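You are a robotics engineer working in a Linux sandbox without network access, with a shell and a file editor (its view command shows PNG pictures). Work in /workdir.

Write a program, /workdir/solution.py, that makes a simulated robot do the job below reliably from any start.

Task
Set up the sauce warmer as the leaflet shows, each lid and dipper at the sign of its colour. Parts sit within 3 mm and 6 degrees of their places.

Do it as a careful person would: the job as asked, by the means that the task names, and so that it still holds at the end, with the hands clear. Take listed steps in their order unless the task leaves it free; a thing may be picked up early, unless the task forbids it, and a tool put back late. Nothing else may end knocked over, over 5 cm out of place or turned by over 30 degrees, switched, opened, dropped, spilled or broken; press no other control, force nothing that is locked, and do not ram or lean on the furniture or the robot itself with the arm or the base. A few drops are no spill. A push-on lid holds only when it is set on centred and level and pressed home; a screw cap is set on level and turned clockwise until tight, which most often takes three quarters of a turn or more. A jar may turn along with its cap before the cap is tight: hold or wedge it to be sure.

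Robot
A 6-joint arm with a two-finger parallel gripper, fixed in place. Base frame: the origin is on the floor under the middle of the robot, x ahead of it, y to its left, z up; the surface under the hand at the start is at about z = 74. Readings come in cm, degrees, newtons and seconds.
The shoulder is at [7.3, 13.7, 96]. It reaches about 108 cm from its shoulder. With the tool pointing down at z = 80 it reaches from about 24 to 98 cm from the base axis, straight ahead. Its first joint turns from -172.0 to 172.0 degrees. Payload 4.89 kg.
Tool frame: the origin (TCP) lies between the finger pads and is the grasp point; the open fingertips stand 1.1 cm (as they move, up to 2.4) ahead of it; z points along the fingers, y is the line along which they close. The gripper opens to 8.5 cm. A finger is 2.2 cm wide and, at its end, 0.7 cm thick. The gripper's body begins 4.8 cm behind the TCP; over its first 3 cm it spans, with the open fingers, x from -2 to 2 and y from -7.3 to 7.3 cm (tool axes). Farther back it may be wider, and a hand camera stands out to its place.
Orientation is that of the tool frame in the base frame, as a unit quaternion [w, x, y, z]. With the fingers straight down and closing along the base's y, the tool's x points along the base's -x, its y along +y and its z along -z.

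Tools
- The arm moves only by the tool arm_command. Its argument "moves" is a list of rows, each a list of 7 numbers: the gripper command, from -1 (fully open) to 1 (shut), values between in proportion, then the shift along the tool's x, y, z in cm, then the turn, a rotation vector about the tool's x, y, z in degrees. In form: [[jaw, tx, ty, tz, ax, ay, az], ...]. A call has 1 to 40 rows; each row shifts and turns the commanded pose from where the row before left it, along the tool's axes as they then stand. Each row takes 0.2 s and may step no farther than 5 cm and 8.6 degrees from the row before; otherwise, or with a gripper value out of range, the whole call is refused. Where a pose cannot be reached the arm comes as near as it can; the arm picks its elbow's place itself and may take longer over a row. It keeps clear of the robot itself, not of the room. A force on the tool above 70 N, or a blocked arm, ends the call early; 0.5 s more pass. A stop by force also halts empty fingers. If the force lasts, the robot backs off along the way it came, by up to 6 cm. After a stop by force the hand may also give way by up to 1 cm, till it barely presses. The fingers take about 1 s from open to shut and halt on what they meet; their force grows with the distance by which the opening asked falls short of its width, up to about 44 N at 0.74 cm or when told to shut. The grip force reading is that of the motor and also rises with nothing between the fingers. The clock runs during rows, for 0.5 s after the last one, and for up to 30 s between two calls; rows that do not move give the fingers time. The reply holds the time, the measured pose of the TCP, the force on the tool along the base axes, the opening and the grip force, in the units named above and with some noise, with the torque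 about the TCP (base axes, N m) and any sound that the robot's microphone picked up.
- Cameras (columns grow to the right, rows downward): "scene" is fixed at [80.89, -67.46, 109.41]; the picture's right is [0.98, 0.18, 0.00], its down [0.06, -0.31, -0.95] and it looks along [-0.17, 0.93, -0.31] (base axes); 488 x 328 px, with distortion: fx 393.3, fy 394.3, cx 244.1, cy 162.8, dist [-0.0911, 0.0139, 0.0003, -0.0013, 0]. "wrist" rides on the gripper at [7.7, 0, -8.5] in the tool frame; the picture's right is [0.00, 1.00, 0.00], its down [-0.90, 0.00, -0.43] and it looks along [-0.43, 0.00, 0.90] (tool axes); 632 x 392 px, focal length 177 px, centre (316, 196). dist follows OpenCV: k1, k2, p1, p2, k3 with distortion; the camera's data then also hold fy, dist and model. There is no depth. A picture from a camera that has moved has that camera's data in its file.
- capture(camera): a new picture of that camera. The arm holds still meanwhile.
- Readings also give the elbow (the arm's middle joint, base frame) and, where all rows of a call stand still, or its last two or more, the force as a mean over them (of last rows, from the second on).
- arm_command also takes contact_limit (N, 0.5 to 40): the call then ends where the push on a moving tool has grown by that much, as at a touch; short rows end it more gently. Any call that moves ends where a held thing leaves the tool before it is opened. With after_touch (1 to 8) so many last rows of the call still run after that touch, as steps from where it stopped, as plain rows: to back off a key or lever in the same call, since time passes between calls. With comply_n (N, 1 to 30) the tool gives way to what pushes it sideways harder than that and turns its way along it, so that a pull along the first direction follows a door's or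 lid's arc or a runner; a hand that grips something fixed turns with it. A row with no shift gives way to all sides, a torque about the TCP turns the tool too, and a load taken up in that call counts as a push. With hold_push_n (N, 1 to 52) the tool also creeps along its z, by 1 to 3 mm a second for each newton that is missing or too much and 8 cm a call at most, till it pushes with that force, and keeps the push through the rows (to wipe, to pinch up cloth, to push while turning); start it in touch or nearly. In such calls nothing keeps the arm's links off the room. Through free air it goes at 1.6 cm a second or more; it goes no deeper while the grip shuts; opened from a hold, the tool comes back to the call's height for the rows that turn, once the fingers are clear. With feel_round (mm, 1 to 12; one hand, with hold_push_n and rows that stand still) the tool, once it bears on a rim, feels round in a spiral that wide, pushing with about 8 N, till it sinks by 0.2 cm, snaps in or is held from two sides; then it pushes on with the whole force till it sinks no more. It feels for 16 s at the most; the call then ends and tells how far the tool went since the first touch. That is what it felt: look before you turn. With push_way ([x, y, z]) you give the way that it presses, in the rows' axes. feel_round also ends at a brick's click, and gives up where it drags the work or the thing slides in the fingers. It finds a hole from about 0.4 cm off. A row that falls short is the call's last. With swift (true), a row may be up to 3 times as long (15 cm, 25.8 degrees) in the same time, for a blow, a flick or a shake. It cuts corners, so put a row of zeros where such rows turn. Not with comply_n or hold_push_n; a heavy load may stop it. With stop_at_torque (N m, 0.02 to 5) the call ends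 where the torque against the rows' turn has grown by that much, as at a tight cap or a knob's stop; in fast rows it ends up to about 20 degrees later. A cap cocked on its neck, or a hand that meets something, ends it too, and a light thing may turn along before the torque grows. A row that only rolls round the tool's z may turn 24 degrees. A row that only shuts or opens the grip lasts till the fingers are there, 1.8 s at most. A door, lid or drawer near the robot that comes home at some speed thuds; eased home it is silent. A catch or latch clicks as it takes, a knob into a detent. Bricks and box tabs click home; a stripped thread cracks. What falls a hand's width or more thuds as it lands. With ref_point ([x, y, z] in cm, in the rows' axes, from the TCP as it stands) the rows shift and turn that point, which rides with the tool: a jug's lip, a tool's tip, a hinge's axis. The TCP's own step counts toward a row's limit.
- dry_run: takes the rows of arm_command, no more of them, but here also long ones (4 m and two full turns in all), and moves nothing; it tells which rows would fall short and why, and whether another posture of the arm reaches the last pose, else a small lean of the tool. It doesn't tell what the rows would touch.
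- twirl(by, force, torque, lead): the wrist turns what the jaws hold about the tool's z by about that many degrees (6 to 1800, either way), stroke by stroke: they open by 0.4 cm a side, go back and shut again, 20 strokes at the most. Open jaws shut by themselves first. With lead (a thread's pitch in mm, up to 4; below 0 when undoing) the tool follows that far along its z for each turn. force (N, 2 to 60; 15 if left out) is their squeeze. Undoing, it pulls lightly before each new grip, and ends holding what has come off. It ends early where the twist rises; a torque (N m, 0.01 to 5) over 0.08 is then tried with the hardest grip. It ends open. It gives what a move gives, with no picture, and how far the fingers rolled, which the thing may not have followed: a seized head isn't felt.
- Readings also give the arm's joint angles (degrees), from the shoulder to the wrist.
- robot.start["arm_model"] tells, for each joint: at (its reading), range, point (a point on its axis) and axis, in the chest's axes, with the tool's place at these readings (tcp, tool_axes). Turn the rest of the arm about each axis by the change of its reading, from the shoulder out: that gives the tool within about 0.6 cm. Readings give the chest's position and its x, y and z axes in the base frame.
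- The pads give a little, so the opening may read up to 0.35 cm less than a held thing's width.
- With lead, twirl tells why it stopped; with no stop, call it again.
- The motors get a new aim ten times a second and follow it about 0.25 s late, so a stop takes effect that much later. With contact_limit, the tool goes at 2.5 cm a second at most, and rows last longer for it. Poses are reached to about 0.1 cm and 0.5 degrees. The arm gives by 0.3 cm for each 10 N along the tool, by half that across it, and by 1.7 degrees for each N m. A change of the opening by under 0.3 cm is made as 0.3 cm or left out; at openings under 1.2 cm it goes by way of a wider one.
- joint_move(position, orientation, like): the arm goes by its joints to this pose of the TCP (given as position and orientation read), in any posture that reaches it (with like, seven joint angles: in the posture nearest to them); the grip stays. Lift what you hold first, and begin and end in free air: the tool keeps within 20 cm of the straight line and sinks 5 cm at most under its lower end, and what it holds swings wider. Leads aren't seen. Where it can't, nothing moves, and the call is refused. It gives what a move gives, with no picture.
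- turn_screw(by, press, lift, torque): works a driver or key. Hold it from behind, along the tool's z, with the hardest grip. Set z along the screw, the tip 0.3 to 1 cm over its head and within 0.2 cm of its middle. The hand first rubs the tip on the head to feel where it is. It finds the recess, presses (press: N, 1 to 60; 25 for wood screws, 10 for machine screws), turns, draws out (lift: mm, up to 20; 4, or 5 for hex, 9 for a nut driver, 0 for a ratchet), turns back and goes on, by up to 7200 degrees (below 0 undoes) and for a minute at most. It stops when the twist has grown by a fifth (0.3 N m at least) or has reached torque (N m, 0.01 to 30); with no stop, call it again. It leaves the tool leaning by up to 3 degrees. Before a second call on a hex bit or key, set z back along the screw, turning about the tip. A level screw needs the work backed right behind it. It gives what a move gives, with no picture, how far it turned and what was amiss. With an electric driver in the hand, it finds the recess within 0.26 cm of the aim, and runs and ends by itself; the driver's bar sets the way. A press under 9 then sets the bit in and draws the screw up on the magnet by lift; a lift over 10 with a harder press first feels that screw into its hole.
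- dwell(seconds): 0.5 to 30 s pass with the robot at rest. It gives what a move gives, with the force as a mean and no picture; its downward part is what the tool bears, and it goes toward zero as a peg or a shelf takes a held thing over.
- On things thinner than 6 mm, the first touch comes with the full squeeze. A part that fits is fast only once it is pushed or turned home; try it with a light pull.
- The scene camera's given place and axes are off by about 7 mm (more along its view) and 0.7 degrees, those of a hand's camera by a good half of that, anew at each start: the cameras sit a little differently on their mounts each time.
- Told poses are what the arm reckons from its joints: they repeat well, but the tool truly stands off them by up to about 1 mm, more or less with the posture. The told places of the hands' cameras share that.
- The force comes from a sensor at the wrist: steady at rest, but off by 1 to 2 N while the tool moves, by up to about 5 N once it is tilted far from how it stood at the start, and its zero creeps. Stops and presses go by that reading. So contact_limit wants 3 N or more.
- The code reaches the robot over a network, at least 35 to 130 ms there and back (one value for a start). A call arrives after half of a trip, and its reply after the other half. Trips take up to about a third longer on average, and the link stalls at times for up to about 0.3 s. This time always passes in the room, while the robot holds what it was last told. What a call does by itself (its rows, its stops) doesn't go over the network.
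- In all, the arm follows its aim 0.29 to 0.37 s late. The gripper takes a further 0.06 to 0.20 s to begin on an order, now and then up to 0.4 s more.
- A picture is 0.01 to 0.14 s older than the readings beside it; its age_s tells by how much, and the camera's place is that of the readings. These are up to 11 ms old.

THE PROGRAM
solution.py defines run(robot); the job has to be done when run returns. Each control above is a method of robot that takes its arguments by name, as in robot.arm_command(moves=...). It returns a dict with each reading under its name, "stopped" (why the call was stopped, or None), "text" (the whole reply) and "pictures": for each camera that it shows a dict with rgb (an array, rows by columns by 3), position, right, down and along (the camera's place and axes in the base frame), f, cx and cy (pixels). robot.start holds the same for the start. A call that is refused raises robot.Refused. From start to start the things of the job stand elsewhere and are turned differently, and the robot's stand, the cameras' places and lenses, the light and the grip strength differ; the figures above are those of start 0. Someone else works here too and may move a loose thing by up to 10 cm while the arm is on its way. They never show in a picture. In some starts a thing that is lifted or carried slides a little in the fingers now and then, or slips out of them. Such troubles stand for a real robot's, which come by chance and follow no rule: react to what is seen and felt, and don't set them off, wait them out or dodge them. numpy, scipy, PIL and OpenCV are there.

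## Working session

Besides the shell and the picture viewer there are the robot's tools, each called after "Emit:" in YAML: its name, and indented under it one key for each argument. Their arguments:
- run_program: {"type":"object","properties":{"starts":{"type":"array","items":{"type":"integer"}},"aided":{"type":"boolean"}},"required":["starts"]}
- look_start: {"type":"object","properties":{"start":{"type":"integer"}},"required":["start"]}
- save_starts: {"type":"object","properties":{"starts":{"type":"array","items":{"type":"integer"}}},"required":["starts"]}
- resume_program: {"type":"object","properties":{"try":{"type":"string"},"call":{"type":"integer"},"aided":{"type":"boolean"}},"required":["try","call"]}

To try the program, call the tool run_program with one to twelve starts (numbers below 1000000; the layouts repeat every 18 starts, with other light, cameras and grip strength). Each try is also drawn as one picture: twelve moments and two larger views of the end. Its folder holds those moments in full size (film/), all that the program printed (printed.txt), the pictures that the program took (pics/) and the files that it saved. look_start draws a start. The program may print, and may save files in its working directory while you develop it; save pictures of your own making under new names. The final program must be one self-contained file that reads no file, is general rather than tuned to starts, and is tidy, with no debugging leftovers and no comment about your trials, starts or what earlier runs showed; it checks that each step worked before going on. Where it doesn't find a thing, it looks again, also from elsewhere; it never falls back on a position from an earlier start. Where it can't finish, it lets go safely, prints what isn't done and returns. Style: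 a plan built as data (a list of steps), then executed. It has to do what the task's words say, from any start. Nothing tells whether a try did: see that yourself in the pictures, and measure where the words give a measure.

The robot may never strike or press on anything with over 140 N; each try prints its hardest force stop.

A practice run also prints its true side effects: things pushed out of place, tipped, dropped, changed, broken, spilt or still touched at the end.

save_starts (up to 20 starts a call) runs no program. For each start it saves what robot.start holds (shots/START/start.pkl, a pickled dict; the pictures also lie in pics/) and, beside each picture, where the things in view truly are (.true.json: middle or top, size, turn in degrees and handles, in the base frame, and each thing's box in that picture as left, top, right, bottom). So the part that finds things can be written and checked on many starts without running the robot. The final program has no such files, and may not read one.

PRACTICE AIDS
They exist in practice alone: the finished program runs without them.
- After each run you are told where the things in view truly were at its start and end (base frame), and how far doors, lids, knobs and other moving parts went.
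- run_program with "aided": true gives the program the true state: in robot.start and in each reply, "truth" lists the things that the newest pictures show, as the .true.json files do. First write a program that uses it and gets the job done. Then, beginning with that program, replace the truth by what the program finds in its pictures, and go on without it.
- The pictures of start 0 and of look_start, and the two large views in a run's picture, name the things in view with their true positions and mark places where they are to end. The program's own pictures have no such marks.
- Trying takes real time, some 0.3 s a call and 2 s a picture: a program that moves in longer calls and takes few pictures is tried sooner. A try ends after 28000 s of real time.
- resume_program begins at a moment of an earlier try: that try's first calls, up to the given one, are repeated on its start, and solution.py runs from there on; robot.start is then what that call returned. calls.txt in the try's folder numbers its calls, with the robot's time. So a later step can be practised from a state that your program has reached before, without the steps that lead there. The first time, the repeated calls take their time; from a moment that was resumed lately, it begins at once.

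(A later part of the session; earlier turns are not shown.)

```bash
cd /workdir; cat src/c_gripper.py src/d_vision.py src/e_search.py
```

```text
# ----------------------------------------------------------------------------------- gripper

FULL_OPENING = 8.5
CAMERA_IN_TOOL = shift(7.65, 0, -8.6) @ spin(-25.46 * Y) @ spin(90 * Z)


def fingertip(opening):
    """How far ahead of the TCP the fingertips stand."""
    return np.sqrt(5.715 ** 2 - (opening / 2 - 0.6) ** 2) - 3.265


def finger_blocks(opening):
    """The fingers, their links and the palm as convex blocks: (outline in y and z, half of x)."""
    y, z = opening / 2, fingertip(opening)
    elbow = (6.4 + 0.17 * y, -6.0 - 0.7 * y)
    right = [([(y, z), (y + 0.75, z), (y + 0.75, z - 3.8), (y, z - 3.8)], 1.1),
             ([(y + 0.7, z - 0.6), (y + 1.4, z - 0.8), (y + 1.45, z - 4.4), (y + 0.7, z - 4.4)], 1.0),
             ([(y + 0.1, z - 3.9), (y + 1.5, z - 3.8), (y + 1.5, z - 5.0), (1.9, -8.6), (0.6, -7.8),
               (y + 0.1, z - 4.6)], 1.95),
             ([(y + 1.4, z - 4.2), (y + 3.0, z - 4.2), (y + 3.45, z - 4.8), elbow,
               (elbow[0] - 0.6, elbow[1] - 1.2), (3.0, -9.8), (y + 1.4, z - 5.4)], 1.4)]
    left = [([(-a, b) for a, b in outline], half) for outline, half in right]
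    palm = [(1.6, -4.9), (3.0, -6.0), (4.3, -9.0), (3.8, -10.5)]
    return right + left + [(palm + [(-a, b) for a, b in palm[::-1]], 1.9)]


@functools.cache
def hand_shape(opening):
    """The gripper roughly, for what it hides from its own camera."""
    tip = fingertip(opening)
    return blocks((0, 0, 3.9, 13, -10, -4.9),
                  *[(0, y, 2.2, 1.4, tip - 4, tip) for y in either_way(opening / 2 + 0.7)],
                  *[(0, y, 3.9, 3.3, -5, tip - 3.9) for y in either_way(opening / 2 + 1.7)])


@functools.cache
def hand_balls(opening):
    """Small balls all over the gripper, its camera and the wrist: rows of x, y, z and radius."""
    balls = []
    for outline, half in finger_blocks(opening):
        fine = half < 1.2
        step, radius = (0.55, 0.0) if fine else (1.2, 0.2)
        rim = np.vstack([np.vstack([a, spaced(a, b, step)])
                         for a, b in itertools.pairwise(outline + outline[:1])])
        sides = np.linspace(-half, half, 3)
        balls += [(x, y, z, radius) for x in sides for y, z in rim]
        balls += [(x, *np.mean(outline, axis=0), radius) for x in sides]
    balls += [(0, 0, z, 4.0) for z in (-14, -17, -20)] + [(x, y, -11, 0.8) for x, y, _ in 3.2 * ring(12)]
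    balls += [(-4.3, y, z, 1.3) for y in (-0.9, 0.9) for z in (-9.6, -11.4)]
    balls += [(8.4, 0, -10.2, 2.1), (6.5, 0, -11.5, 1.5), (4.5, 0, -12.5, 1.5)]
    return np.array(balls)


# ------------------------------------------------------------------------------------ vision

def ramp(values, zero, one):
    return np.clip((values - zero) / (one - zero), 0, 1)


def sample(image, pixels):
    """Interpolated values of an image at an array of pixels of shape (n, m, 2)."""
    return cv2.remap(image, pixels.astype(np.float32), None, cv2.INTER_LINEAR,
                     borderMode=cv2.BORDER_REPLICATE)


class Mount:
    """How the hand camera truly sits, as a pose in the frame of the camera as it is told."""

    def __init__(self):
        self.pose = np.eye(4)


class View:
    """One picture of the hand camera."""

    def __init__(self, picture, opening, mount):
        self.rgb, self.mount = picture["rgb"], mount
        self.focal, self.centre = picture["f"], np.array([picture["cx"], picture["cy"]]) - 0.5
        self.told = shift(picture["position"])
        axes = np.c_[picture["right"], picture["down"], picture["along"]]
        self.told[:3, :3] = Rotation.from_matrix(axes).as_matrix()
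        self.free = self.mask_gripper(opening)
        self.carried = []       # the (shape, pose) in the fingers, which hides things in this view alone

    def mask_gripper(self, opening):
        mask = np.zeros(self.rgb.shape[:2], np.uint8)
        to_camera = inverse(CAMERA_IN_TOOL @ self.mount.pose)
        for outline, half in finger_blocks(opening):
            corners = moved(to_camera, [(x, y, z) for y, z in outline for x in (-half, half)])
            pixels = corners[:, :2] / np.maximum(corners[:, 2:], 0.5) * self.focal + self.centre
            cv2.fillConvexPoly(mask, cv2.convexHull(np.int32(pixels.round())), 1)
        mask[[0, -1]] = mask[:, [0, -1]] = 1
        return ndimage.distance_transform_edt(mask == 0).astype(np.float32)

    @property
    def camera(self):
        return self.told @ self.mount.pose

    @property
    def eye(self):
        return self.camera[:3, 3]

    def tones(self):
        """The picture, smoothed, with edges in shade about as strong as edges in light."""
        smooth = cv2.GaussianBlur(self.rgb.astype(np.float32), (0, 0), 0.55)
        return np.log(smooth + 0.25 * np.median(smooth))

    @property
    def hsv(self):
        """Hue, saturation and brightness, without the cast that shows on the grey gripper."""
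        gripper = self.rgb[ndimage.binary_erosion(self.free == 0, iterations=8)].mean(0)
        balanced = np.float32(self.rgb * (gripper[1] / gripper / 255))
        return cv2.cvtColor(cv2.GaussianBlur(balanced, (0, 0), 0.7), cv2.COLOR_RGB2HSV)

    def colours(self):
        """For each colour, how well each pixel fits it."""
        hue, strength, light = cv2.split(self.hsv)

        def hued(middle, half):
            return ramp(abs(wrapped(hue - middle)), half + 5, half) * ramp(light, 0.06, 0.12)
        grey = ramp(strength, 0.27, 0.17)
        return {"red": hued(3, 13) * ramp(strength, 0.42, 0.55),
                "green": hued(118, 30) * ramp(strength, 0.22, 0.35),
                "yellow": hued(45, 7) * ramp(strength, 0.52, 0.64),
                "wood": hued(39, 7) * ramp(strength, 0.18, 0.26),
                "grey": grey, "white": grey * ramp(light / np.median(light), 0.9, 1.25)}

    def project(self, points):
        """Pixels and depths of points."""
        local = moved(inverse(self.camera), points)
        depth = np.maximum(local[..., 2], 0.01)
        return local[..., :2] / depth[..., None] * self.focal + self.centre, depth

    def directions(self, points, tangents):
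        """The pixels of edge points, and the ways along and across their edges in the picture."""
        pixels = self.project(points)[0]
        along = unit(self.project(points + 0.05 * tangents)[0] - pixels)
        return pixels, along, np.c_[-along[:, 1], along[:, 0]]

    def shows(self, pixels, margin=0):
        """Which pixels lie in the picture and off the gripper."""
        column = np.clip(pixels[..., 0].round(), 0, self.free.shape[1] - 1).astype(int)
        row = np.clip(pixels[..., 1].round(), 0, self.free.shape[0] - 1).astype(int)
        return self.free[row, column] > margin

    def sees(self, points, bodies):
        """Which points are in the picture and not behind any of the (shape, pose) bodies."""
        seen, eye = self.shows(self.project(points)[0]), self.eye
        ways = unit(points - eye)
        for shape, pose in [*bodies, *self.carried]:
            to_body = moved(pose, shape.middle) - eye
            near = seen & (norm(np.cross(ways, to_body)) < shape.radius)
            if near.any():
                to_shape = inverse(pose)
                seen[near] = ~shape.hides(moved(to_shape, points[near]), moved(to_shape, eye))
        return seen

    def edges_of(self, shape, pose, others):
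        """The visible edge points of a shape and their tangents, in the shape's frame."""
        points, tangents = shape.edges_from(moved(inverse(pose), self.eye))
        placed, turned = moved(pose, points), tangents @ pose[:3, :3].T
        pixels, _, across = self.directions(placed, turned)
        keep = norm(np.cross(unit(placed - self.eye), turned)) > 0.25
        keep &= self.shows(pixels + 3 * across) & self.shows(pixels - 3 * across)
        keep[keep] = self.sees(placed[keep], [(shape, pose), *others])
        _, apart = np.unique(pixels[keep] // 1.5 @ (1, 1000), return_index=True)
        return points[keep][apart], tangents[keep][apart]

    def measure(self, points, tangents, reach):
        """Looks across modelled edges for the picture's edges, as far as reach pixels.

        Gives for each point the offset found in pixels, how clear the edge is (0 to 1), and how
        fast the point's pixel crosses the edge when the point shifts along the base axes.
        """
        (pixels, along, across), depth = self.directions(points, tangents), self.project(points)[1]
        steps = np.arange(-round(2 * reach) - 2, round(2 * reach) + 3) / 2
        lines = pixels[:, None] + steps[:, None] * across[:, None]
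        before, middle, after = (sample(self.tones, lines + side * along[:, None])
                                 for side in (-1.2, 0, 1.2))
        profile = (before + middle + after) / 3
        slope = norm(profile[:, 2:] - profile[:, :-2])
        drift = norm(after - before)[:, 1:-1] / 2.4
        steps = steps[1:-1]
        peak = (slope[:, 1:-1] >= slope[:, 2:]) & (slope[:, 1:-1] > slope[:, :-2])
        clear = ramp(slope, 0.02, 0.1) * ramp(drift / (slope + 1e-6), 0.55, 0.25)
        merit = peak * (clear * np.sqrt(slope) * np.exp(-(steps / reach) ** 2))[:, 1:-1]
        rows, best = np.arange(len(points)), merit.argmax(1) + 1
        a, b, c = (slope[rows, best + k] for k in (-1, 0, 1))
        offset = steps[best] + 0.25 * np.clip((a - c) / np.minimum(a - 2 * b + c, -1e-9), -1, 1)
        rate = np.c_[across * self.focal, -(across * (pixels - self.centre)).sum(1)] / depth[:, None]
        return offset, clear[rows, best] * (merit.max(1) > 0), rate @ self.camera[:3, :3].T


def edge_equations(view, shape, pose, edges, reach):
    """Weighted equations for a small shift and turn of a shape about its middle, from one view."""
    points = moved(pose, edges[0])
    offset, clear, rate = view.measure(points, edges[1] @ pose[:3, :3].T, reach)
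    weight = np.sqrt(clear / (1 + (offset / (0.4 * reach)) ** 2))
    rate = rate * weight[:, None]
    arms = points - moved(pose, shape.middle)
    return np.c_[rate, np.radians(np.cross(arms, rate))], offset * weight, points


SURE = 0.33         # from this support on, a thing counts as found
SLIDE_DOUBT = 0.04  # how much better a small slide in the fingers has to explain a picture


def fit(shape, pose, views, others=(), give=(1, 1, 1, 10, 10, 10), reaches=(4, 3, 2, 1.5, 1.2),
        axes=np.eye(3)):
    """The pose near the given one at which the shape's edges meet those of the pictures.

    give tells how far it may be expected to shift and turn along and about the axes.
    """
    frame = np.kron(np.eye(2), axes)
    stiffness = frame @ np.diag(1 / np.square(give, dtype=float)) @ frame.T
    total = np.zeros(6)
    for reach in reaches:
        edges = [view.edges_of(shape, pose, others) for view in views]
        for _ in range(3):
            matrix, vector = stiffness.copy(), -stiffness @ total
            for view, seen in zip(views, edges):
                if len(seen[0]):
                    rows, offsets, _ = edge_equations(view, shape, pose, seen, reach)
                    matrix += rows.T @ rows / reach
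                    vector += rows.T @ offsets / reach
            step = np.linalg.solve(matrix, vector)
            total += step
            pose = nudged(pose, step[:3], step[3:], moved(pose, shape.middle))
    return pose


@dataclass(frozen=True)
class Match:
    """How well pictures bear out a shape at a pose: its edges and its colours, each from 0 to 1."""
    pose: np.ndarray
    edges: float
    colours: float
    shown: float        # how much of it the pictures would show, all added up

    @property
    def support(self):
        return self.edges * self.colours


def match(shape, pose, views, others=()):
    met, count, agreed = 0.0, 0, {colour: [] for colour in shape.patches}
    for view in views:
        points, tangents = view.edges_of(shape, pose, others)
        if len(points):
            offset, clear, _ = view.measure(moved(pose, points), tangents @ pose[:3, :3].T, 1.5)
            met += (clear * ramp(abs(offset), 1.4, 0.6)).sum()
            count += len(points)
        for colour, patch in shape.patches.items():
            patch = moved(pose, patch)
            patch = patch[view.sees(patch, others)]
            if len(patch):
                agreed[colour] += list(sample(view.colours[colour], view.project(patch)[0][None])[0])
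    coloured = min((np.mean(values) for values in agreed.values() if values), default=1.0)
    return Match(pose, met / (count + 10), ramp(coloured, 0.15, 0.65), count / len(shape.points))


def fitted(shape, guess, views, others=(), **options):
    return match(shape, fit(shape, guess, views, others, **options), views, others)


def slides(shape, pose, view, tool, others):
    """Of all poses that a slide between the finger pads can give, a few with strong edges."""
    points, tangents = view.edges_of(shape, pose, others)
    if not len(points):
        return []
    some = slice(None, None, len(points) // 60 + 1)
    points, tangents = moved(pose, points[some]), tangents[some] @ pose[:3, :3].T
    across = view.directions(points, tangents)[2] / 2
    grid = np.mgrid[-1.2:1.21:0.06, 0:1, -1.2:1.51:0.1][:, :, 0].T
    offsets, turns, merits = grid.reshape(-1, 3) @ tool[:3, :3].T, [], []
    for angle in np.arange(-24, 24.1, 0.75):
        turns.append(nudged(np.eye(4), turn=angle * tool[:3, 1], about=tool[:3, 3]))
        pixels, _ = view.project(moved(turns[-1], points) + offsets[:, None])
        slope = norm(sample(view.tones, pixels + across) - sample(view.tones, pixels - across))
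        merits.append(np.where(view.shows(pixels), np.tanh(slope / 0.1), 0.3).mean(1)
                      - SLIDE_DOUBT * np.hypot(norm(offsets) / 0.5, angle / 5) ** 0.7)
    merits = np.reshape(merits, (-1, *grid.shape[:2]))
    peaks = np.where(merits == ndimage.maximum_filter(merits, (9, 5, 7)), merits, -1).ravel()
    return [shift(offsets[index % len(offsets)]) @ turns[index // len(offsets)] @ pose
            for index in np.argsort(-peaks)[:4]]


def fit_in_hand(shape, pose, view, tool, others, trust):
    """The match of a part in the fingers: at a pose, unless another is better by more than trust."""
    def merit(found):
        offset, turn = gap(inverse(tool) @ found.pose @ inverse(pose) @ tool, np.eye(4))
        return found.edges * (1 + found.colours) / 2 - SLIDE_DOUBT * np.hypot(offset / 0.5, turn / 5) ** 0.7
    stayed = match(shape, pose, [view], others)
    slid = max((fitted(shape, guess, [view], others, give=(0.1, 0.05, 0.07, 1.5, 2, 1.5),
                       reaches=(2, 1.5, 1.2), axes=tool[:3, :3])
                for guess in [pose, *slides(shape, pose, view, tool, others)]), key=merit)
    return slid if merit(slid) > merit(stayed) + trust else stayed


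def calibrate(mount, shape, pose, views):
    """Finds how the camera sits on the hand from views of one shape; gives the shape's pose."""
    stiffness = np.diag(1 / np.square([3, 3, 3, 1, 1, 10] + [0.5] * 6))
    for reach in (7, 6, 5, 4, 3, 2, 1.5, 1.2, 1.2):
        edges = [view.edges_of(shape, pose, ()) for view in views]
        for _ in range(4):
            matrix, vector = stiffness.copy(), np.zeros(12)
            for view, seen in zip(views, edges):
                rows, offsets, points = edge_equations(view, shape, pose, seen, reach)
                axes, rate = view.camera[:3, :3], rows[:, :3]
                rows = np.c_[rows, -rate @ axes, -np.radians(np.cross(points - view.eye, rate)) @ axes]
                matrix += rows.T @ rows
                vector += rows.T @ offsets
            step = np.linalg.solve(matrix, vector)
            pose = nudged(pose, step[:3], step[3:6], moved(pose, shape.middle))
            mount.pose = mount.pose @ shift(step[6:9]) @ spin(step[9:])
    return pose


class Sweep:
    """Level slices through a region, each holding the edges and colours that views see there.

    Only what truly lies in a slice falls on the same cells from all views, so sliding a shape's
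    level edges over the slices finds it without a first guess.
    """

    def __init__(self, views, frame, low, high, cell=0.25):
        self.views, self.frame, self.cell = views, frame, cell
        x, y = np.meshgrid(*[np.arange(a, b, cell) for a, b in zip(low, high)])
        self.grid, self.slices = np.dstack([x, y, 0 * x]), {}

    def slice(self, level):
        if level not in self.slices:
            points = np.float32(moved(self.frame, self.grid + 2 * level * self.cell * Z))
            sums, weights = {}, 0.03
            for view in self.views:
                pixels, _ = view.project(points)
                ways = points - view.eye
                nearness = 120 * self.cell * ways[..., 2] / (ways ** 2).sum(-1)
                weight = np.float32(view.shows(pixels, 4) * np.square(nearness ** 2))
                tones = sample(view.tones, pixels)
                dx, dy = (cv2.Sobel(tones, -1, *order, scale=1 / 8) for order in ((1, 0), (0, 1)))
                xx, yy, xy = (np.einsum("ijk,ijk->ij", a, b) for a, b in ((dx, dx), (dy, dy), (dx, dy)))
                layers = {name: sample(image, pixels) for name, image in view.colours.items()}
                layers.update(cos=(xx - yy) / (xx + yy + 0.003), sin=2 * xy / (xx + yy + 0.003))
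                for name, layer in layers.items():
                    sums[name] = sums.get(name, 0) + layer * weight
                weights += weight
            self.slices[level] = {name: cv2.GaussianBlur(layer / weights, (0, 0), 0.6)
                                  for name, layer in sums.items()}
        return self.slices[level]

    def gather(self, name, points, weights, window):
        """For each cell of a window, the weighted mean of a layer at points laid out from it."""
        (top, bottom), (left, right) = window
        total = np.zeros((bottom - top, right - left), np.float32)
        for (x, y, level), weight in zip(np.rint(points / self.cell / (1, 1, 2)).astype(int), weights):
            row, column = max(top + y, 0), max(left + x, 0)
            part = self.slice(level)[name][row:max(bottom + y, 0), column:max(right + x, 0)]
            total[row - top - y:, column - left - x:][:len(part), :part.shape[1]] += float(weight) * part
        return total / len(points)

    def score(self, shape, lie, allowed):
        """The score at each allowed cell for a shape that lies in a given way over it."""
        whole = [(0, size) for size in allowed.shape]
        score = allowed * np.min([self.gather(colour, moved(lie, patch), np.ones(len(patch)), whole)
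                                  for colour, patch in shape.patches.items()], axis=0)
        score *= score > 0.2
        if score.any():
            window = [(cells.min(), cells.max() + 1) for cells in np.nonzero(score)]
            eye = moved(inverse(lie), 500 * Z)
            points, tangents = shape.edges_from(eye)
            tangents = tangents @ lie[:3, :3].T
            keep = np.flatnonzero((abs(tangents[:, 2]) < 0.7) & ~shape.hides(points, eye))
            keep = keep[::len(keep) // 200 + 1]
            points, doubled = moved(lie, points[keep]), 2 * np.arctan2(tangents[keep, 1], tangents[keep, 0])
            score[tuple(slice(*span) for span in window)] *= (
                0.15 - self.gather("cos", points, np.cos(doubled), window)
                - self.gather("sin", points, np.sin(doubled), window))
        return score

    def guesses(self, shape, lies, count, taken=()):
        """The likeliest poses of a shape whose middle is not over a (shape, pose) body in taken."""
        allowed = np.ones(self.grid.shape[:2], bool)
        for body, pose in taken:
            local = moved(inverse(pose) @ self.frame, self.grid)
            if abs(pose[2, 2]) > 0.7:
                allowed &= ((local < body.bounds[0]) | (local > body.bounds[1]))[..., :2].any(-1)
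        best, which = np.zeros(allowed.shape, np.float32), np.zeros(allowed.shape, int)
        for index, lie in enumerate(lies):
            score = self.score(shape, lie, allowed)
            which[score > best] = index
            best = np.maximum(best, score)
        rows, columns = np.nonzero((best == ndimage.maximum_filter(best, 7)) & (best > 0.04))
        around = cv2.dilate(best, np.uint8(abs(np.hypot(*np.mgrid[-5:6, -5:6]) - 4.5) < 0.6))
        order = np.argsort((0.85 * around - best)[rows, columns])[:count]       # peaks before ridges
        return [self.frame @ shift(self.grid[row, column]) @ lies[which[row, column]]
                for row, column in zip(rows[order], columns[order])]


def ways_to_lie(kind, turn, height):
    """Poses of a part at rest, headed every way, with its coloured spot over the origin."""
    shape, pose = kind.shape, spin(turn)
    spot = moved(pose, next(iter(shape.patches.values()))).mean(0)
    points = moved(pose, shape.outline)
    pose = shift(-spot[0], -spot[1], height - points[:, 2].min()) @ pose
    upright = abs(pose[2, 2]) > 0.999
    if kind.symmetry == 0:
        turns = [0] if upright else np.arange(0, 360, 30 if pose[2, 2] > 0.9 else 15)
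    else:
        step = min(15, 40 / norm((points - spot)[:, :2]).max())
        turns = np.arange(0, 360 / kind.symmetry if upright else 360, max(step, 3))
    return [spin(angle * Z) @ pose for angle in turns]


def overlaps(shape, pose, others, taken, depth=0.25):
    """Whether a shape reaches into one of the other (shape, pose) bodies, or lies within a taken one."""
    def inside(point, body):
        return (np.minimum(point - body.bounds[0], body.bounds[1] - point) > -0.3).all()
    return (any(body.distance(moved(inverse(at) @ pose, shape.outline)).min() < -depth for body, at in others)
            or any(inside(moved(inverse(at) @ pose, shape.middle), body) for body, at in taken))


def fit_at_rest(shape, guess, views, others, give):
    """The match of a part that may be shifted by give and tilted; if all but upright, it is upright."""
    found = fitted(shape, guess, views, others, give=(*give, 8, 8, 8))
    tilt = swing(found.pose[:3, 2], Z)
    if np.radians(norm(tilt)) * shape.radius > 0.35:
        return found
    upright = nudged(found.pose, turn=tilt, about=moved(found.pose, shape.middle))
    return fitted(shape, upright, views, others, give=(*give, 0.1, 0.1, 8), reaches=(2, 1.5, 1.2))


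def search(sweep, kind, rests, count, others, taken, along=()):
    """The matches of up to count parts of a kind that lie in one of the rests, the best first.

    The other bodies may hide a part, as may those along with it, whose poses are in its frame.
    """
    shape, candidates, found = kind.shape, [], []
    for turn, heights in rests:
        lies = [lie for height in heights for lie in ways_to_lie(kind, turn, height)]
        for guess in sweep.guesses(shape, lies, count + 2, taken):
            if not overlaps(shape, guess, others, taken, depth=0.25 * len(heights)):
                hiding = [*others, *((body, guess @ at) for body, at in along)]
                candidates.append(fit_at_rest(shape, guess, sweep.views, hiding, (1, 1, 0.2 * len(heights))))
    for candidate in sorted(candidates, key=lambda candidate: -candidate.support):
        chosen = [(shape, other.pose) for other in found]
        if (len(found) < count and candidate.support > SURE and candidate.shown > 0.3
                and not overlaps(shape, candidate.pose, [*others, *chosen], [*taken, *chosen], depth=0.4)):
            found.append(candidate)
    return found


def right_way_up(pose, views):
    """The pose of a sign, turned about its face if need be so that its word is in the upper half."""
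    turned = pose @ shift(0, 0, SIGN_HEIGHT) @ spin(180 * Y)
    band = np.mgrid[-2:2.01:0.1, 0:1, 2.6:3.51:0.15].reshape(3, -1).T

    def lettering(pose):
        pixels = [view.project(moved(pose, band))[0] for view in views]
        return np.median([sample(view.tones, at[None])[0].std(0).sum() for view, at in zip(views, pixels)])
    return max(pose, turned, key=lettering)
```

```bash
cd /workdir; cat src/f_arm.py src/g_world.py
```

```text
# --------------------------------------------------------------------------------------- arm

class Trouble(Exception):
    """Something did not go as planned; the step may be tried again."""


class BadHold(Trouble):
    """The part in the hand has to be put down and taken anew."""


class Missing(Trouble):
    """Things are not where they were thought to be."""

    def __init__(self, things, reason=None):
        super().__init__(reason or "not where it was: " + ", ".join(thing.kind.name for thing in things))
        self.things = things


def tool_pose(position, yaw, lean=(0, 0, 0)):
    """The tool pointing down, its camera behind it as seen along yaw, then leaned by a turn."""
    return shift(position) @ spin(lean) @ spin(yaw * Z) @ spin(180 * Y)


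def yaw_and_lean(pose):
    lean = swing(-Z, pose[:3, 2])
    return heading(spin(-lean) @ pose @ spin(-180 * Y)), lean


def line(start, goal, step=3.0):
    """Poses along a straight move, a step apart at most."""
    offset, turn = goal[:3, 3] - start[:3, 3], spin_of(goal @ inverse(start))
    count = int(max(norm(offset) / step, norm(turn) / min(8.0, 4 * step))) + 1
    return [nudged(start, offset * k / count, turn * k / count) for k in range(1, count + 1)]


class Links:
    """The arm's inverse kinematics in the posture it starts in: elbow up, wrist outward."""

    MAST = (-5.0, -14.0)        # stands on the pedestal, behind the arm

    def __init__(self, start):
        model = start["arm_model"]
        point, axis = np.array(model["point"]) + start["chest position"], np.array(model["axis"])
        sideways, tcp = axis[1], np.add(model["tcp"], start["chest position"])

        def in_plane(vector):
            return norm(vector - sideways * (vector @ sideways))
        self.shoulder = point[0]
        self.upper, self.fore = in_plane(point[3] - point[1]), in_plane(point[4] - point[3])
        self.offset = (point[5] - point[0]) @ sideways
        self.hand = (tcp - point[5]) @ axis[6]
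        self.knuckle = in_plane(tcp - self.hand * axis[6] - point[5])

    def solve(self, pose):
        """For a tool pose: room left to the arm's limits, last joint angle, points along the arm."""
        along = pose[:3, 2]
        wrist = pose[:3, 3] - self.hand * along - self.shoulder
        turn = np.arctan2(wrist[1], wrist[0]) - np.arcsin(min(1, self.offset / np.hypot(*wrist[:2])))
        out, sideways = np.array([np.cos(turn), np.sin(turn), 0]), np.array([-np.sin(turn), np.cos(turn), 0])
        back = unit(cross(sideways, along))
        joint = wrist + self.knuckle * back
        forearm_end = joint - self.offset * sideways
        span = norm(forearm_end)
        roll = np.degrees(np.arctan2(cross(back, pose[:3, 0]) @ along, back @ pose[:3, 0]))
        foot = (self.upper ** 2 - self.fore ** 2 + span ** 2) / (2 * span)
        elbow = unit(forearm_end) * foot + cross(unit(forearm_end), sideways) * np.sqrt(
            max(self.upper ** 2 - foot ** 2, 0))
        points = self.shoulder + [wrist, (wrist + joint) / 2, joint, (joint + forearm_end) / 2,
                                  *(forearm_end + np.outer(np.arange(6) / 5, elbow - forearm_end))]
        room = min(self.upper + self.fore - 1.0 - span, span - 14.5, forearm_end @ out - 5.0,
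                   (168 - abs(roll)) / 3, (60 - abs(angle_between(sideways, along) - 90)) / 3,
                   norm(points[:, :2] - self.MAST).min() - 10.0)
        return room, roll, points


class Arm:
    """The robot's controls in terms of poses, and its latest readings."""

    def __init__(self, robot):
        self.robot, self.links, self.mount = robot, Links(robot.start), Mount()
        self.jaw = -1.0
        self.note(robot.start)

    def note(self, reply):
        w, x, y, z = reply["orientation"]
        self.pose = shift(reply["position"])
        self.pose[:3, :3] = Rotation.from_quat([x, y, z, w]).as_matrix()
        self.opening, self.force = reply["gripper_width"], np.array(reply["ft_force"])
        self.stopped = reply["stopped"]

    def rows(self, poses):
        steps = [inverse(a) @ b for a, b in itertools.pairwise([self.pose, *poses])]
        return [[self.jaw, *step[:3, 3].tolist(), *spin_of(step).tolist()] for step in steps]

    def can_follow(self, poses):
        some = poses[::-(len(poses) // 40 + 1)][::-1]
        return "fall short" not in self.robot.dry_run(moves=self.rows(some))["text"]

    def follow(self, poses, **options):
        """Goes through poses that lie a row apart. Tells whether it got through without a stop."""
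        rows = self.rows(poses)
        for start in range(0, len(rows), 40):
            self.note(self.robot.arm_command(moves=rows[start:start + 40], **options))
            if self.stopped:
                return False
        return True

    def glide(self, *legs, **options):
        """Goes straight from goal to goal, each given with its step. Tells whether it got through."""
        poses = [self.pose]
        for goal, step in legs:
            poses += [*line(poses[-1], goal, step), goal]
        return self.follow(poses[1:], **options)

    def settle(self, goal, points):
        """Goes to a pose near by, again and again till some points of the tool are well in line."""
        for _ in range(4):
            if norm((moved(self.pose, points) - moved(goal, points)) * (1, 1, 0.3)).max() < 0.06:
                break
            if not self.glide((goal, 0.5)):
                raise Trouble(f"the arm was stopped: {self.stopped}")

    def set_opening(self, opening):
        self.jaw = float(np.clip(1 - 2 * opening / FULL_OPENING, -1, 1))
        self.follow([self.pose, self.pose])

    def look(self):
        picture = self.robot.capture(camera="wrist")["pictures"]["wrist"]
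        return View(picture, self.opening, self.mount)


# ---------------------------------------------------------------------------------- planning

AMPLE = 3.0         # clearances beyond this are not told apart
BACK_OFF = 6.0      # from here, along its axis, the tool goes straight in to a grasp
HOVER = 1.0         # a part is lined up this far over the mouth of its seat
TOUCH = 0.4         # the fingertips feel their way down from this high
LINK_RADIUS = 6.0
AWKWARD = 4.5       # from this cost of a transfer on, a detour is worth a thought
REGRASP = 1.2       # the cost of putting a part down and taking it anew


@dataclass(eq=False)
class Thing:
    kind: Kind
    pose: np.ndarray
    place: np.ndarray = None        # where it sits in the frame of the warmer's base, once it does
    lost: bool = False              # it is no longer at its pose

    @property
    def middle(self):
        return moved(self.pose, self.kind.shape.middle)


@dataclass(frozen=True, eq=False)
class Transfer:
    """A part's pose and its goal, each turned as suits the grasp."""
    cost: float
    thing: Thing
    grasp: Grasp
    source: np.ndarray
    goal: np.ndarray


def raised(pose, by):
    return shift(0, 0, by) @ pose


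def way_in(pose, grasp):
    """The corners of the tool's way to a grasp of a part at a pose."""
    tool = pose @ grasp.first
    beside = tool @ shift(grasp.sidle, 0, 0)
    return [beside @ shift(0, 0, -BACK_OFF), beside, tool]


def lowest(shape, pose):
    return moved(pose, shape.outline)[:, 2].min()


def way_out(shape, pose, grasp):
    """The corners of the tool's way as it lifts a part."""
    if grasp.wedging:
        return [*(pose @ tool for tool in grasp.wedging[1:]), raised(pose @ grasp.tool, 5)]
    arc = [nudged(pose, turn=k / 6 * swing(pose[:3, 2], Z)) for k in range(1, 7) if grasp.rearing]
    arc = [raised(stage, lowest(shape, pose) + 0.2 - lowest(shape, stage)) @ grasp.tool for stage in arc]
    return arc + [raised(arc[-1] if arc else pose @ grasp.tool, by) for by in (2, 4)]


def clearance(balls, bodies):
    """The least distance from balls (rows of x, y, z, radius) to (shape, pose) bodies."""
    least = AMPLE
    low, high = (balls[:, :3] - balls[:, 3:]).min(0), (balls[:, :3] + balls[:, 3:]).max(0)
    for shape, pose in bodies:
        middle = moved(pose, shape.middle)
        if norm(middle - np.clip(middle, low, high)) < shape.radius + least:
            local = (balls[:, :3] - pose[:3, 3]) @ pose[:3, :3]
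            near = np.maximum(shape.bounds[0] - local, local - shape.bounds[1]).max(1) < least + balls[:, 3]
            if near.any():
                least = min(least, (shape.distance(local[near]) - balls[near, 3]).min())
    return least


def risk(room):
    """The cost of working with some clearance."""
    return 5 * ramp(room, 1.3, 0) ** 2 if room > 0.12 else np.inf


def placed(balls, poses):
    return np.vstack([np.c_[moved(pose, balls[:, :3]), balls[:, 3]] for pose in poses])


class World:
    """What stands where, and the grasps and routes that keep clear of it."""

    def __init__(self, links):
        self.links, self.things, self.stands = links, [], {}
        self.board = shift(0, 0, TABLE_HEIGHT + BOARD_THICKNESS)
        self.furniture = []
        self.load = self.grasp = None       # the thing in the hand, which is not among the things
        self.pedestal = blocks((0, 0, 34, 27, 0, 80), (6, 0, 17, 17, 80, 104))

    def bodies(self, *but):
        return [(thing.kind.shape, thing.pose) for thing in self.things
                if thing not in but and not thing.lost] + [*self.stands.values()]

    def obstacles(self, *but):
        """All that the hand could hit; the robot's own pedestal comes last."""
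        return [*self.bodies(*but), *((shape, self.board) for shape in self.furniture),
                (self.pedestal, np.eye(4))]

    @property
    def carried(self):
        """The shape in the hand and its pose in the tool's frame, if there is one."""
        return self.load and (self.load.kind.shape, inverse(self.grasp.tool))

    def riders(self, thing):
        """The things that go along when one moves."""
        return [other for other in self.things if thing.kind.name == "base" and other.place is not None]

    def relocate(self, thing, pose):
        change = pose @ inverse(thing.pose)
        for other in [thing, *self.riders(thing)]:
            other.pose = change @ other.pose
        if thing.kind.name == "leaflet":
            self.stands[thing] = thing.kind.stand, pose

    def hand_clearance(self, poses, opening, bodies, load=None):
        """The clearance of the hand, of a (shape, pose) load in it and of the arm at tool poses."""
        solved = [self.links.solve(pose) for pose in poses]
        if min(room for room, _, _ in solved) < 0:
            return -1.0
        balls = hand_balls(round(opening, 1))
        if load:
            balls = np.vstack([balls, np.insert(moved(load[1], load[0].outline), 3, 0.1, axis=1)])
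        links = np.insert(np.vstack([points for _, _, points in solved]), 3, LINK_RADIUS, axis=1)
        return min(clearance(placed(balls, poses), bodies), clearance(links, bodies[:-1]))

    def hidden(self, thing, pose, grasp):
        """How much of the lower end of a held part the hand and other things hide from the camera."""
        outline, tool = thing.kind.shape.outline, pose @ grasp.tool
        eye = moved(tool, CAMERA_IN_TOOL[:3, 3])
        points = moved(pose, outline[outline[:, 2] < 3.5][::3])
        hidden = np.zeros(len(points), bool)
        for shape, at in [(hand_shape(grasp.width), tool), *self.bodies(thing)]:
            if norm(moved(at, shape.middle) - pose[:3, 3]) < shape.radius + 15:
                hidden |= shape.hides(moved(inverse(at), points), moved(inverse(at), eye))
        return hidden.mean()

    def cheapest(self, poses, grasp, rate, near, limit):
        """(cost, pose) for the pose of a part at which a grasp is best, or None."""
        roll_now, ranked, best = self.links.solve(near)[1], [], None
        for pose in poses:
            tool = pose @ grasp.tool
            lean = angle_between(tool[:3, 2], -Z)
            room, roll, _ = self.links.solve(tool) if lean < 70 else (0, 0, 0)
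            if room > 0:
                ranked.append((lean / 50 + ramp(room, 4, 0) + abs(roll - roll_now) / 500, pose))
        for cost, pose in sorted(ranked, key=lambda pair: pair[0]):
            if cost >= limit:
                break
            cost += rate(pose)
            if cost < limit:
                limit, best = cost, (cost, pose)
        return best

    def pick_clearance(self, thing, grasp, pose):
        own, (far, beside, tool) = [(thing.kind.shape, pose)], way_in(pose, grasp)
        way = [tool, beside, beside @ shift(0, 0, -2), beside @ shift(0, 0, -4), far]
        balls = hand_balls(round(grasp.opening, 1))
        if (placed(balls, [tool])[:, 2].min() + grasp.grounded < self.board[2, 3] - BOARD_THICKNESS
                or clearance(placed(balls, way), own) < min(0.15, (grasp.opening - grasp.width) / 4)):
            return -1.0
        out, obstacles = way_out(thing.kind.shape, pose, grasp), self.obstacles(thing)
        ways = [*way, self.above(far, far[2, 3] + 4)], [*out, raised(out[-1], 3)]
        return min(self.hand_clearance([raised(tool, TOUCH * grasp.grounded) for tool in tools], opening, obstacles)
                   for tools, opening in zip(ways, (grasp.opening, grasp.width)))

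    def place_clearance(self, thing, grasp, goal):
        tool = raised(goal @ grasp.tool, thing.kind.drop)
        way = [tool @ shift(0, 0, -by) for by in (0, 2, 4, BACK_OFF)] + [raised(tool, by) for by in (2, 5, 9)]
        allowance = 1.0 if thing.kind.drop else 0.0     # these fingertips end just over the plate
        return min(self.hand_clearance(way[:1], grasp.opening, self.obstacles(thing)) * (1 + 5 * allowance),
                   self.hand_clearance(way[1:], grasp.opening, self.obstacles(thing)))

    def best_source(self, thing, grasp, source, near, limit):
        return self.cheapest(thing.kind.equivalents(source), grasp,
                             lambda pose: risk(self.pick_clearance(thing, grasp, pose)), near, limit)

    def best_goal(self, thing, grasp, goals, near, limit=np.inf):
        def rate(goal):
            cost = risk(self.place_clearance(thing, grasp, goal))
            return cost if cost > limit else cost + 4 * ramp(
                self.hidden(thing, raised(goal, thing.kind.entry + HOVER / 2), grasp), 0.35, 0.9)
        return self.cheapest(goals, grasp, rate, near, limit)

    def transfer(self, thing, source, goals, near, limit=np.inf, tried=()):
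        """The best way to take a part from a pose to one of some others, or None; tried grasps come last."""
        best, lying = None, abs(source[2, 2]) < 0.5
        costs = {grasp: grasp.cost + 1.5 * tried.count(grasp) for grasp in thing.kind.grasps
                 if lying or grasp.wedging or not grasp.grounded}
        for grasp, cost in sorted(costs.items(), key=lambda pair: pair[1]):
            pick = goals and cost < limit and self.best_source(thing, grasp, source, near, limit - cost)
            put = pick and self.best_goal(thing, grasp, goals, pick[1] @ grasp.tool, limit - cost - pick[0])
            if put:
                limit = cost + pick[0] + put[0]
                best = Transfer(limit, thing, grasp, pick[1], put[1])
        return best

    def free_spots(self, thing):
        """Places on the board with room round them, those in easy reach first."""
        spots, bodies = [], self.bodies(thing)
        for x, y in itertools.product(range(-39, 40, 3), range(-12, 13, 2)):
            spot = self.board @ shift(x, y, 0)
            room = min(10, *(BOARD_SIZE / 2 + 2 - np.abs([x, y])),
                       *(shape.distance(moved(inverse(pose), [spot[:3, 3] + Z]))[0] for shape, pose in bodies))
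            spots.append((abs(norm((spot[:3, 3] - self.links.shoulder)[:2]) - 55) / 8 - room, spot))
        chosen = []
        for _, spot in sorted(spots, key=lambda pair: pair[0]):
            if len(chosen) < 4 and all(gap(spot, other)[0] > 10 for other in chosen):
                chosen.append(spot)
        return chosen

    def resting_poses(self, thing, turn, spot):
        """Poses, headed every way, in which a part can lie at a spot without touching anything."""
        shape, pose = thing.kind.shape, spin(turn)
        pose = shift(-moved(pose, shape.middle) * (1, 1, 0) - lowest(shape, pose) * Z) @ pose
        poses = [spot @ spin(yaw * Z) @ pose for yaw in range(0, 360, 20)]
        return [pose for pose in poses
                if clearance(np.insert(moved(pose, shape.outline), 3, 0, axis=1), self.bodies(thing)) > 1.5
                and (abs(moved(inverse(self.board) @ pose, shape.outline)[:, :2]) < BOARD_SIZE / 2 - 1).all()]

    def stand_up(self, thing, source, spot, near, limit, tried=()):
        """The best transfer that leaves a part upright at a spot, or None."""
        goals = self.resting_poses(thing, 0 * X, spot) if thing.kind.steady else []
        return self.transfer(thing, source, goals, near, limit, tried)

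    def lying_poses(self, thing, spot):
        """Poses in which a fallen part can be laid at a spot; one that can roll stays rolled as it is."""
        turns = [spin_of(thing.pose)] if thing.kind.symmetry == 1 else thing.kind.tumbles
        return [pose for turn in turns if thing.pose[2, 2] < 0.9 for pose in self.resting_poses(thing, turn, spot)]

    def next_move(self, things, goals, near, tried):
        """The transfer of one of some parts to a goal or, if that is awkward, to a free spot; or None.

        There the part is stood up or, if it has fallen, only laid as suits the grasp after that.
        A way by several moves costs what the worst of them does.
        """
        best, limit = None, np.inf
        for thing in things:
            if transfer := self.transfer(thing, thing.pose, goals, near, limit, tried):
                best, limit = transfer, transfer.cost
        stops = [(thing, spot) for thing in things if limit > AWKWARD for spot in self.free_spots(thing)]
        for thing, spot in stops:
            if transfer := self.stand_up(thing, thing.pose, spot, near, limit - REGRASP, tried):
                then = self.transfer(thing, transfer.goal, goals, near)
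                cost = max(transfer.cost, then.cost if then else 2 * AWKWARD) + REGRASP
                best, limit = (transfer, cost) if cost < limit else (best, limit)
        for thing, spot in stops:
            for rest in self.lying_poses(thing, spot):
                most = limit - 2 * REGRASP
                then = self.transfer(thing, rest, goals, near, most) or self.stand_up(thing, rest, spot, near, most)
                if transfer := then and self.transfer(thing, thing.pose, [raised(then.source, 2 * TOUCH)], near, most, tried):
                    best, limit = transfer, max(transfer.cost, then.cost) + 2 * REGRASP
        return best

    def traverse(self, start, goal, bulge):
        """Poses a row apart, on a line or (with a bulge) on an arc round the shoulder.

        The wrist turns the way in which its last joint has room.
        """
        ends = np.array([start[:3, 3], goal[:3, 3]]) - self.links.shoulder
        bearings, radii = np.degrees(np.arctan2(ends[:, 1], ends[:, 0])), norm(ends[:, :2])
        (yaw, lean), (last_yaw, last_lean) = yaw_and_lean(start), yaw_and_lean(goal)
        turn = bearings[1] - bearings[0] - (self.links.solve(goal)[1] - self.links.solve(start)[1])
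        turn += wrapped(last_yaw - yaw - turn)
        length = norm(ends[1] - ends[0]) * (1.3 if bulge else 1) + 2 * abs(bulge)
        count = int(max(length / 3.5, (abs(turn) + norm(last_lean - lean)) / 7.5)) + 1
        poses = []
        for part in np.arange(1, count + 1) / count:
            mix = np.array([1 - part, part])
            radius = mix @ radii + bulge * np.sin(np.pi * part)
            at = moved(spin(mix @ bearings * Z), (radius, 0, mix @ ends[:, 2])) if bulge else mix @ ends
            poses.append(tool_pose(at + self.links.shoulder, yaw + part * turn, mix @ [lean, last_lean]))
        return poses

    def above(self, pose, height):
        """A tool pose straight over one or back along its axis, as near to a height as can be reached."""
        rise = height - pose[2, 3]
        options = (option for by in [rise, *np.arange(rise - 1, 0, -1), 0]
                   for option in (raised(pose, by), pose @ shift(0, 0, by / pose[2, 2])))
        return next((option for option in options if self.links.solve(option)[0] > 0), pose)

    def routes(self, start, goal, opening, bodies, load=None):
        """Lists of poses that lead over everything to a goal; a load stays as low as is safe."""
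        margin, floor = (2.0, min(start[2, 3], goal[2, 3])) if load else (2.5, max(start[2, 3], goal[2, 3]))

        def least_height(pose, low):
            return next((height for height in np.arange(low, floor + 38, 1.5) if self.hand_clearance(
                [self.above(pose, height)], opening, bodies, load) > margin), np.inf)
        for rise, bulge in itertools.product((0, 5, 12, 20), (0, 1, 10, -10)):
            poses = [start, *self.traverse(start, goal, bulge)]
            lows = np.maximum(floor + rise, [start[2, 3], *[0] * (len(poses) - 2), goal[2, 3]])
            least = np.array([*map(least_height, poses, lows)])
            if np.isfinite(least).all():
                apart = abs(np.subtract.outer(*[np.arange(len(poses))] * 2))
                heights = (least - 2.5 * np.maximum(apart - 1, 0)).max(1)
                heights = np.minimum(np.maximum.accumulate(heights), np.maximum.accumulate(heights[::-1])[::-1])
                across = [*map(self.above, poses, heights)]
                across[1:] = [pose for a, b in itertools.pairwise(across) for pose in line(a, b, 4.6)]
                if all(self.hand_clearance(across[k:k + 4], opening, bodies, load) > 0.7 * margin
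                       for k in range(0, len(across), 4)):
                    yield [*line(start, across[0]), *across, *line(across[-1], goal), goal]
```

```bash
cd /workdir; cat src/h_scout.py src/p_plan.py src/r_run.py
```

```text
def travel(arm, world, goal):
    """Takes the hand, and what it holds, to a pose by a clear route."""
    routes = world.routes(arm.pose, goal, arm.opening, world.obstacles(), world.carried)
    route = next(filter(arm.can_follow, itertools.islice(routes, 8)), None)
    if route is None:
        raise Trouble("there is no clear route")
    if not arm.follow(route):
        raise Trouble(f"the arm was stopped on its way: {arm.stopped}")


# ----------------------------------------------------------------------------------- looking

RESTING = (0.1, 0.1, 0.03, 0.5, 0.5, 1.5)         # how a thing may have moved on what it rests on
PERCHES = (-1.0, 0.0, 1.6, 2.6, 10.3, 11.1)       # heights of the table, the board and the warmer's parts


class Scout:
    """Looks for things with the hand camera, and keeps the world's account of them true."""

    def __init__(self, arm, world):
        self.arm, self.world, self.kinds, self.base = arm, world, make_kinds(), None

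    def look_at(self, spot, distance, turn=0, lean=0):
        """The view down on a point in the board's frame, in a list that is empty if none can be had."""
        world, arm = self.world, self.arm
        target, yaw = moved(world.board, spot), heading(world.board) + 90 + turn
        outward = cross(unit((target - arm.links.shoulder) * (1, 1, 0)), Z)
        for back, tilt in itertools.product((0, 6, 12), (0, 10, -10, 20, -20, 30, -30, 40, 50)):
            pose = tool_pose(target, yaw, tilt * outward - lean * spin(yaw * Z)[:3, 1])
            pose = pose @ shift(-2, 0, -CAMERA_IN_TOOL[2, 3] - distance - back)
            if world.hand_clearance([pose], arm.opening, world.obstacles(), world.carried) > 2.7:
                with contextlib.suppress(Trouble):
                    travel(arm, world, pose)
                    view = arm.look()
                    view.carried = [(world.carried[0], arm.pose @ world.carried[1])] if world.load else []
                    return [view]
        return []

    def survey(self, xs, ys, distance=32):
        """Views down on a grid of points in the board's frame."""
        return [view for row, y in enumerate(ys) for x in xs[::(-1) ** row]
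                for view in self.look_at((x, y, 0), distance)]

    def find_board(self):
        """Finds the board from high up, turning to either side until it shows; gives the views."""
        world, shape, views = self.world, board_shape(), []
        ahead = np.degrees(np.arctan2(self.arm.pose[1, 3], self.arm.pose[0, 3]))
        for bearing in ahead + np.array([0, 30, -30, 60, -60, 90, -90]):
            for reach in (48, 56, 64):
                with contextlib.suppress(Trouble):
                    travel(self.arm, world, tool_pose(spin(bearing * Z)[:3, :3] @ (reach, 0, TABLE_HEIGHT + 48),
                                                      bearing))
                    views.append(self.arm.look())
                    break
            if len(views) >= 3:
                sweep = Sweep(views, world.board, (-60, -110), (120, 110), 1.0)
                for guess in sweep.guesses(shape, [spin(yaw * Z) for yaw in range(0, 180, 2)], 1):
                    found = fitted(shape, guess, views, give=(5, 5, 0.1, 0.1, 0.1, 5), reaches=(6, 4, 3, 2))
                    if found.support > 0.1:
                        pose = found.pose
                        world.board = pose if pose[:2, 1] @ pose[:2, 3] > 0 else pose @ spin(180 * Z)
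                        world.furniture = [table_shape()]
                        return views
        raise Trouble("the board is not to be seen")

    def find_base(self, views):
        """Finds the warmer's base, and on it how the camera truly sits; gives the near views."""
        world, kind = self.world, self.kinds["base"]
        for shifted in (0, 8, -8):
            if shifted:
                views += self.survey((shifted - 15, shifted + 15), (shifted, 0), 38)
            found = search(Sweep(views, world.board, (-45, -25), (45, 30), 0.4), kind, kind.rests, 1, [], [])
            if found:
                x, y, _ = moved(inverse(world.board), found[0].pose[:3, 3])
                near = [view for turn, lean in ((0, -8), (-60, 15), (-120, 15), (0, 25), (60, 15), (120, 15))
                        for view in self.look_at((x, y - 1.5, DECK), 24, turn, lean)]
                pose = calibrate(self.arm.mount, kind.shape, found[0].pose, near + views)
                if match(kind.shape, pose, near).support > 0.5:
                    self.base = Thing(kind, pose)
                    world.things.append(self.base)
                    return near
                self.arm.mount.pose = np.eye(4)
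        raise Trouble("the warmer's base is not to be seen")

    def note(self, sweep, kind, count):
        """Adds up to count parts of a kind, standing or else lying, to the world; tells how many."""
        world, others = self.world, self.world.bodies()
        stands = [(kind.stand, np.eye(4))] if kind.stand else []
        found = search(sweep, kind, kind.rests, count, others, others, stands)
        if len(found) < count and not stands:
            found = search(sweep, kind, kind.rests + kind.falls, count, others, others)
        for candidate in found:
            world.things.append(Thing(kind, candidate.pose))
            if stands:
                world.stands[world.things[-1]] = kind.stand, candidate.pose
        return len(found)

    def find_all(self, wanted):
        """Finds the board, the base, the leaflet and the parts, whose kinds wanted counts."""
        world, board = self.world, board_shape()
        high = self.find_board()
        views = self.survey((-36, -12, 12, 36), (-11, 12))
        views += self.find_base(views)[1::2]
        world.board = fit(board, world.board, views, world.bodies(), give=(3, 3, 0.5, 0.1, 0.1, 3),
                          reaches=(6, 4, 3, 2, 1.5))
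        world.board[2, 3] = self.base.pose[2, 3] - 0.1
        missing = wanted + collections.Counter(["leaflet"])
        for margin in (0, 10, 20):
            if margin:
                views += self.survey((-40 - margin, -20, 0, 20, 40 + margin), (-18, margin / 2 + 8), 30 + margin)
            sweep = Sweep(views, world.board, (-56 - margin, -22), (56 + margin, 38 + margin))
            coarse = Sweep(views + high, world.board, (-50, 10), (50, 70), 0.5)
            for name, kind in self.kinds.items():
                if missing[name]:
                    missing[name] -= self.note(coarse if name == "leaflet" else sweep, kind, missing[name])
            if not missing.total():
                return
        raise Trouble("not to be seen: " + ", ".join(missing.elements()))

    def candidates(self, thing, sweep, enough):
        """Matches for a lost thing, the best first. If none has enough support, it may lie on others."""
        world, kind, riders = self.world, thing.kind, self.world.riders(thing)
        others = [*world.bodies(*riders), (world.furniture[0], world.board)]
        twins = [(shape, pose) for shape, pose in others if shape is kind.shape]
        along = [(rider.kind.shape, inverse(thing.pose) @ rider.pose) for rider in riders]
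        found = [fit_at_rest(kind.shape, thing.pose, sweep.views, world.bodies(), (0.4, 0.4, 0.3))]
        for rests in kind.rests + kind.falls, [(turn, PERCHES) for turn in kind.slants()]:
            if max(candidate.support for candidate in found) < enough:
                found += search(sweep, kind, rests, 2, others, twins, along)
        return sorted((candidate for candidate in found if candidate.support > SURE and candidate.shown > 0.3),
                      key=lambda candidate: -candidate.support * candidate.shown ** 0.2)

    def sweep_round(self, thing, views, reach, cell):
        x, y, _ = moved(inverse(self.world.board), thing.middle)
        reach += thing.kind.shape.radius
        return Sweep(views[:], self.world.board, (x - reach, max(y - reach, -24)), (x + reach, y + reach),
                     cell * (2 if thing.kind.shape.radius > 20 else 1))

    def examine(self, thing, pose, views):
        """Looks from near by for a thing at about a pose, and notes it as it shows; adds to the views."""
        world, shape = self.world, thing.kind.shape
        world.relocate(thing, pose)
        thing.lost = False
        spot = moved(inverse(world.board), thing.middle)
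        near = [view for turn in (0, -100, 100) for view in self.look_at(spot, 17 + shape.radius, turn, 15)]
        views += near
        thing.lost = True
        for found in self.candidates(thing, self.sweep_round(thing, near or views, 3, 0.2), 0.7)[:1]:
            world.relocate(thing, right_way_up(found.pose, near or views) if "sign" in thing.kind.name else found.pose)
            thing.lost = False

    def find_again(self, thing):
        """Looks for a lost thing round where it was, then farther off, and for what it may have upset."""
        world, views, last = self.world, [], thing.pose
        x, y, _ = moved(inverse(world.board), thing.middle)
        if thing.kind.name == "leaflet":
            world.stands.pop(thing, None)
        for spread, distance in ((7, 29), (15, 33), (30, 38)):
            views += self.survey((x - spread, x + spread), np.clip((y - spread, y + spread), -20, 24), distance)
            for candidate in self.candidates(thing, self.sweep_round(thing, views, 1.5 * spread + 6, 0.25), 0.55)[:2]:
                self.examine(thing, candidate.pose, views)
                if not thing.lost:
                    for other in world.things:
                        other.lost |= other is not thing and other.place is None and self.has_left(other, views)
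                    return
            world.relocate(thing, last)
        raise Trouble(f"the {thing.kind.name} is not to be seen any more")

    def refit(self, thing, views, give=RESTING):
        """Fits a thing to views near its known pose. False if they show that it is not there."""
        shape = thing.kind.shape
        found = fitted(shape, thing.pose, views, self.world.bodies(thing), give=give, reaches=(3, 2, 1.5, 1.2))
        there = found.support > SURE and norm(moved(found.pose, shape.middle) - thing.middle) < 0.6
        if there:
            self.world.relocate(thing, found.pose)
        return there or found.shown < 0.08

    def has_left(self, thing, views):
        """Whether views show a thing's spot well, and the thing not on it."""
        shape, others = thing.kind.shape, self.world.bodies(thing)
        views = [view for view in views if norm(thing.middle - view.eye) < 30 + shape.radius]
        if thing.lost or not views:
            return False
        found = fitted(shape, thing.pose, views, others, give=RESTING, reaches=(3, 1.5))
        return found.shown > 0.25 and found.edges + 0.15 * found.colours < 0.3

    def confirm(self, thing, view):
        """Makes sure that a thing and the loose ones round it are where they were."""
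        gone = [] if self.refit(thing, [view]) else [thing]
        gone += [other for other in self.world.things
                 if other is not thing and other.place is None and self.has_left(other, [view])]
        if gone:
            raise Missing(gone)


# -------------------------------------------------------------------------------------- plan

@dataclass(frozen=True, eq=False)
class Step:
    """One part to put in its place, given in the frame of the warmer's base."""
    name: str
    kind: str
    place: np.ndarray
    onto: tuple = ()        # the steps whose parts carry this one; without any, the base does
    over: tuple = ()        # other steps whose parts it covers


def make_plan():
    """The leaflet's steps. Seen from the signs, its colours run yellow, green, red."""
    places = (("left", -PITCH, "yellow"), ("middle", 0, "green"), ("right", PITCH, "red"))
    plate_top = DECK + PANEL_HEIGHT + PLATE_THICKNESS
    pot_top = plate_top + RIM_THICKNESS
    return [
        *(Step(f"{side} candle", "candle", shift(x, CANDLE_Y, DECK)) for side, x, _ in places),
        Step("left panel", "panel", shift(-PANEL_X, CANDLE_Y, DECK)),
        Step("right panel", "panel", shift(PANEL_X, CANDLE_Y, DECK)),
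        Step("top plate", "plate", shift(0, CANDLE_Y, DECK + PANEL_HEIGHT), ("left panel", "right panel"),
             tuple(f"{side} candle" for side, _, _ in places)),
        *(Step(f"{side} pot", "pot", shift(x, CANDLE_Y, pot_top - POT_HEIGHT), ("top plate",))
          for side, x, _ in places),
        *(Step(f"{colour} lid", f"{colour} lid", shift(x, CANDLE_Y, pot_top - LID_PLUG), (f"{side} pot",))
          for side, x, colour in places),
        *(Step(f"{colour} dipper", f"{colour} dipper", shift(x, DIPPER_Y, DECK)) for _, x, colour in places),
        *(Step(f"{colour} sign", f"{colour} sign", shift(x, SIGN_Y, DECK)) for _, x, colour in places)]


def run(robot):
    plan = make_plan()
    worker = Worker(robot, plan)
    try:
        worker.scout.find_all(collections.Counter(step.kind for step in plan))
        worker.build()
    except (Trouble, robot.Refused) as error:
        print("giving up:", error)
    worker.withdraw()
    undone = [step.name for step in worker.undone()]
    print("not done: " + ", ".join(undone) if undone else "the warmer is set up")
```

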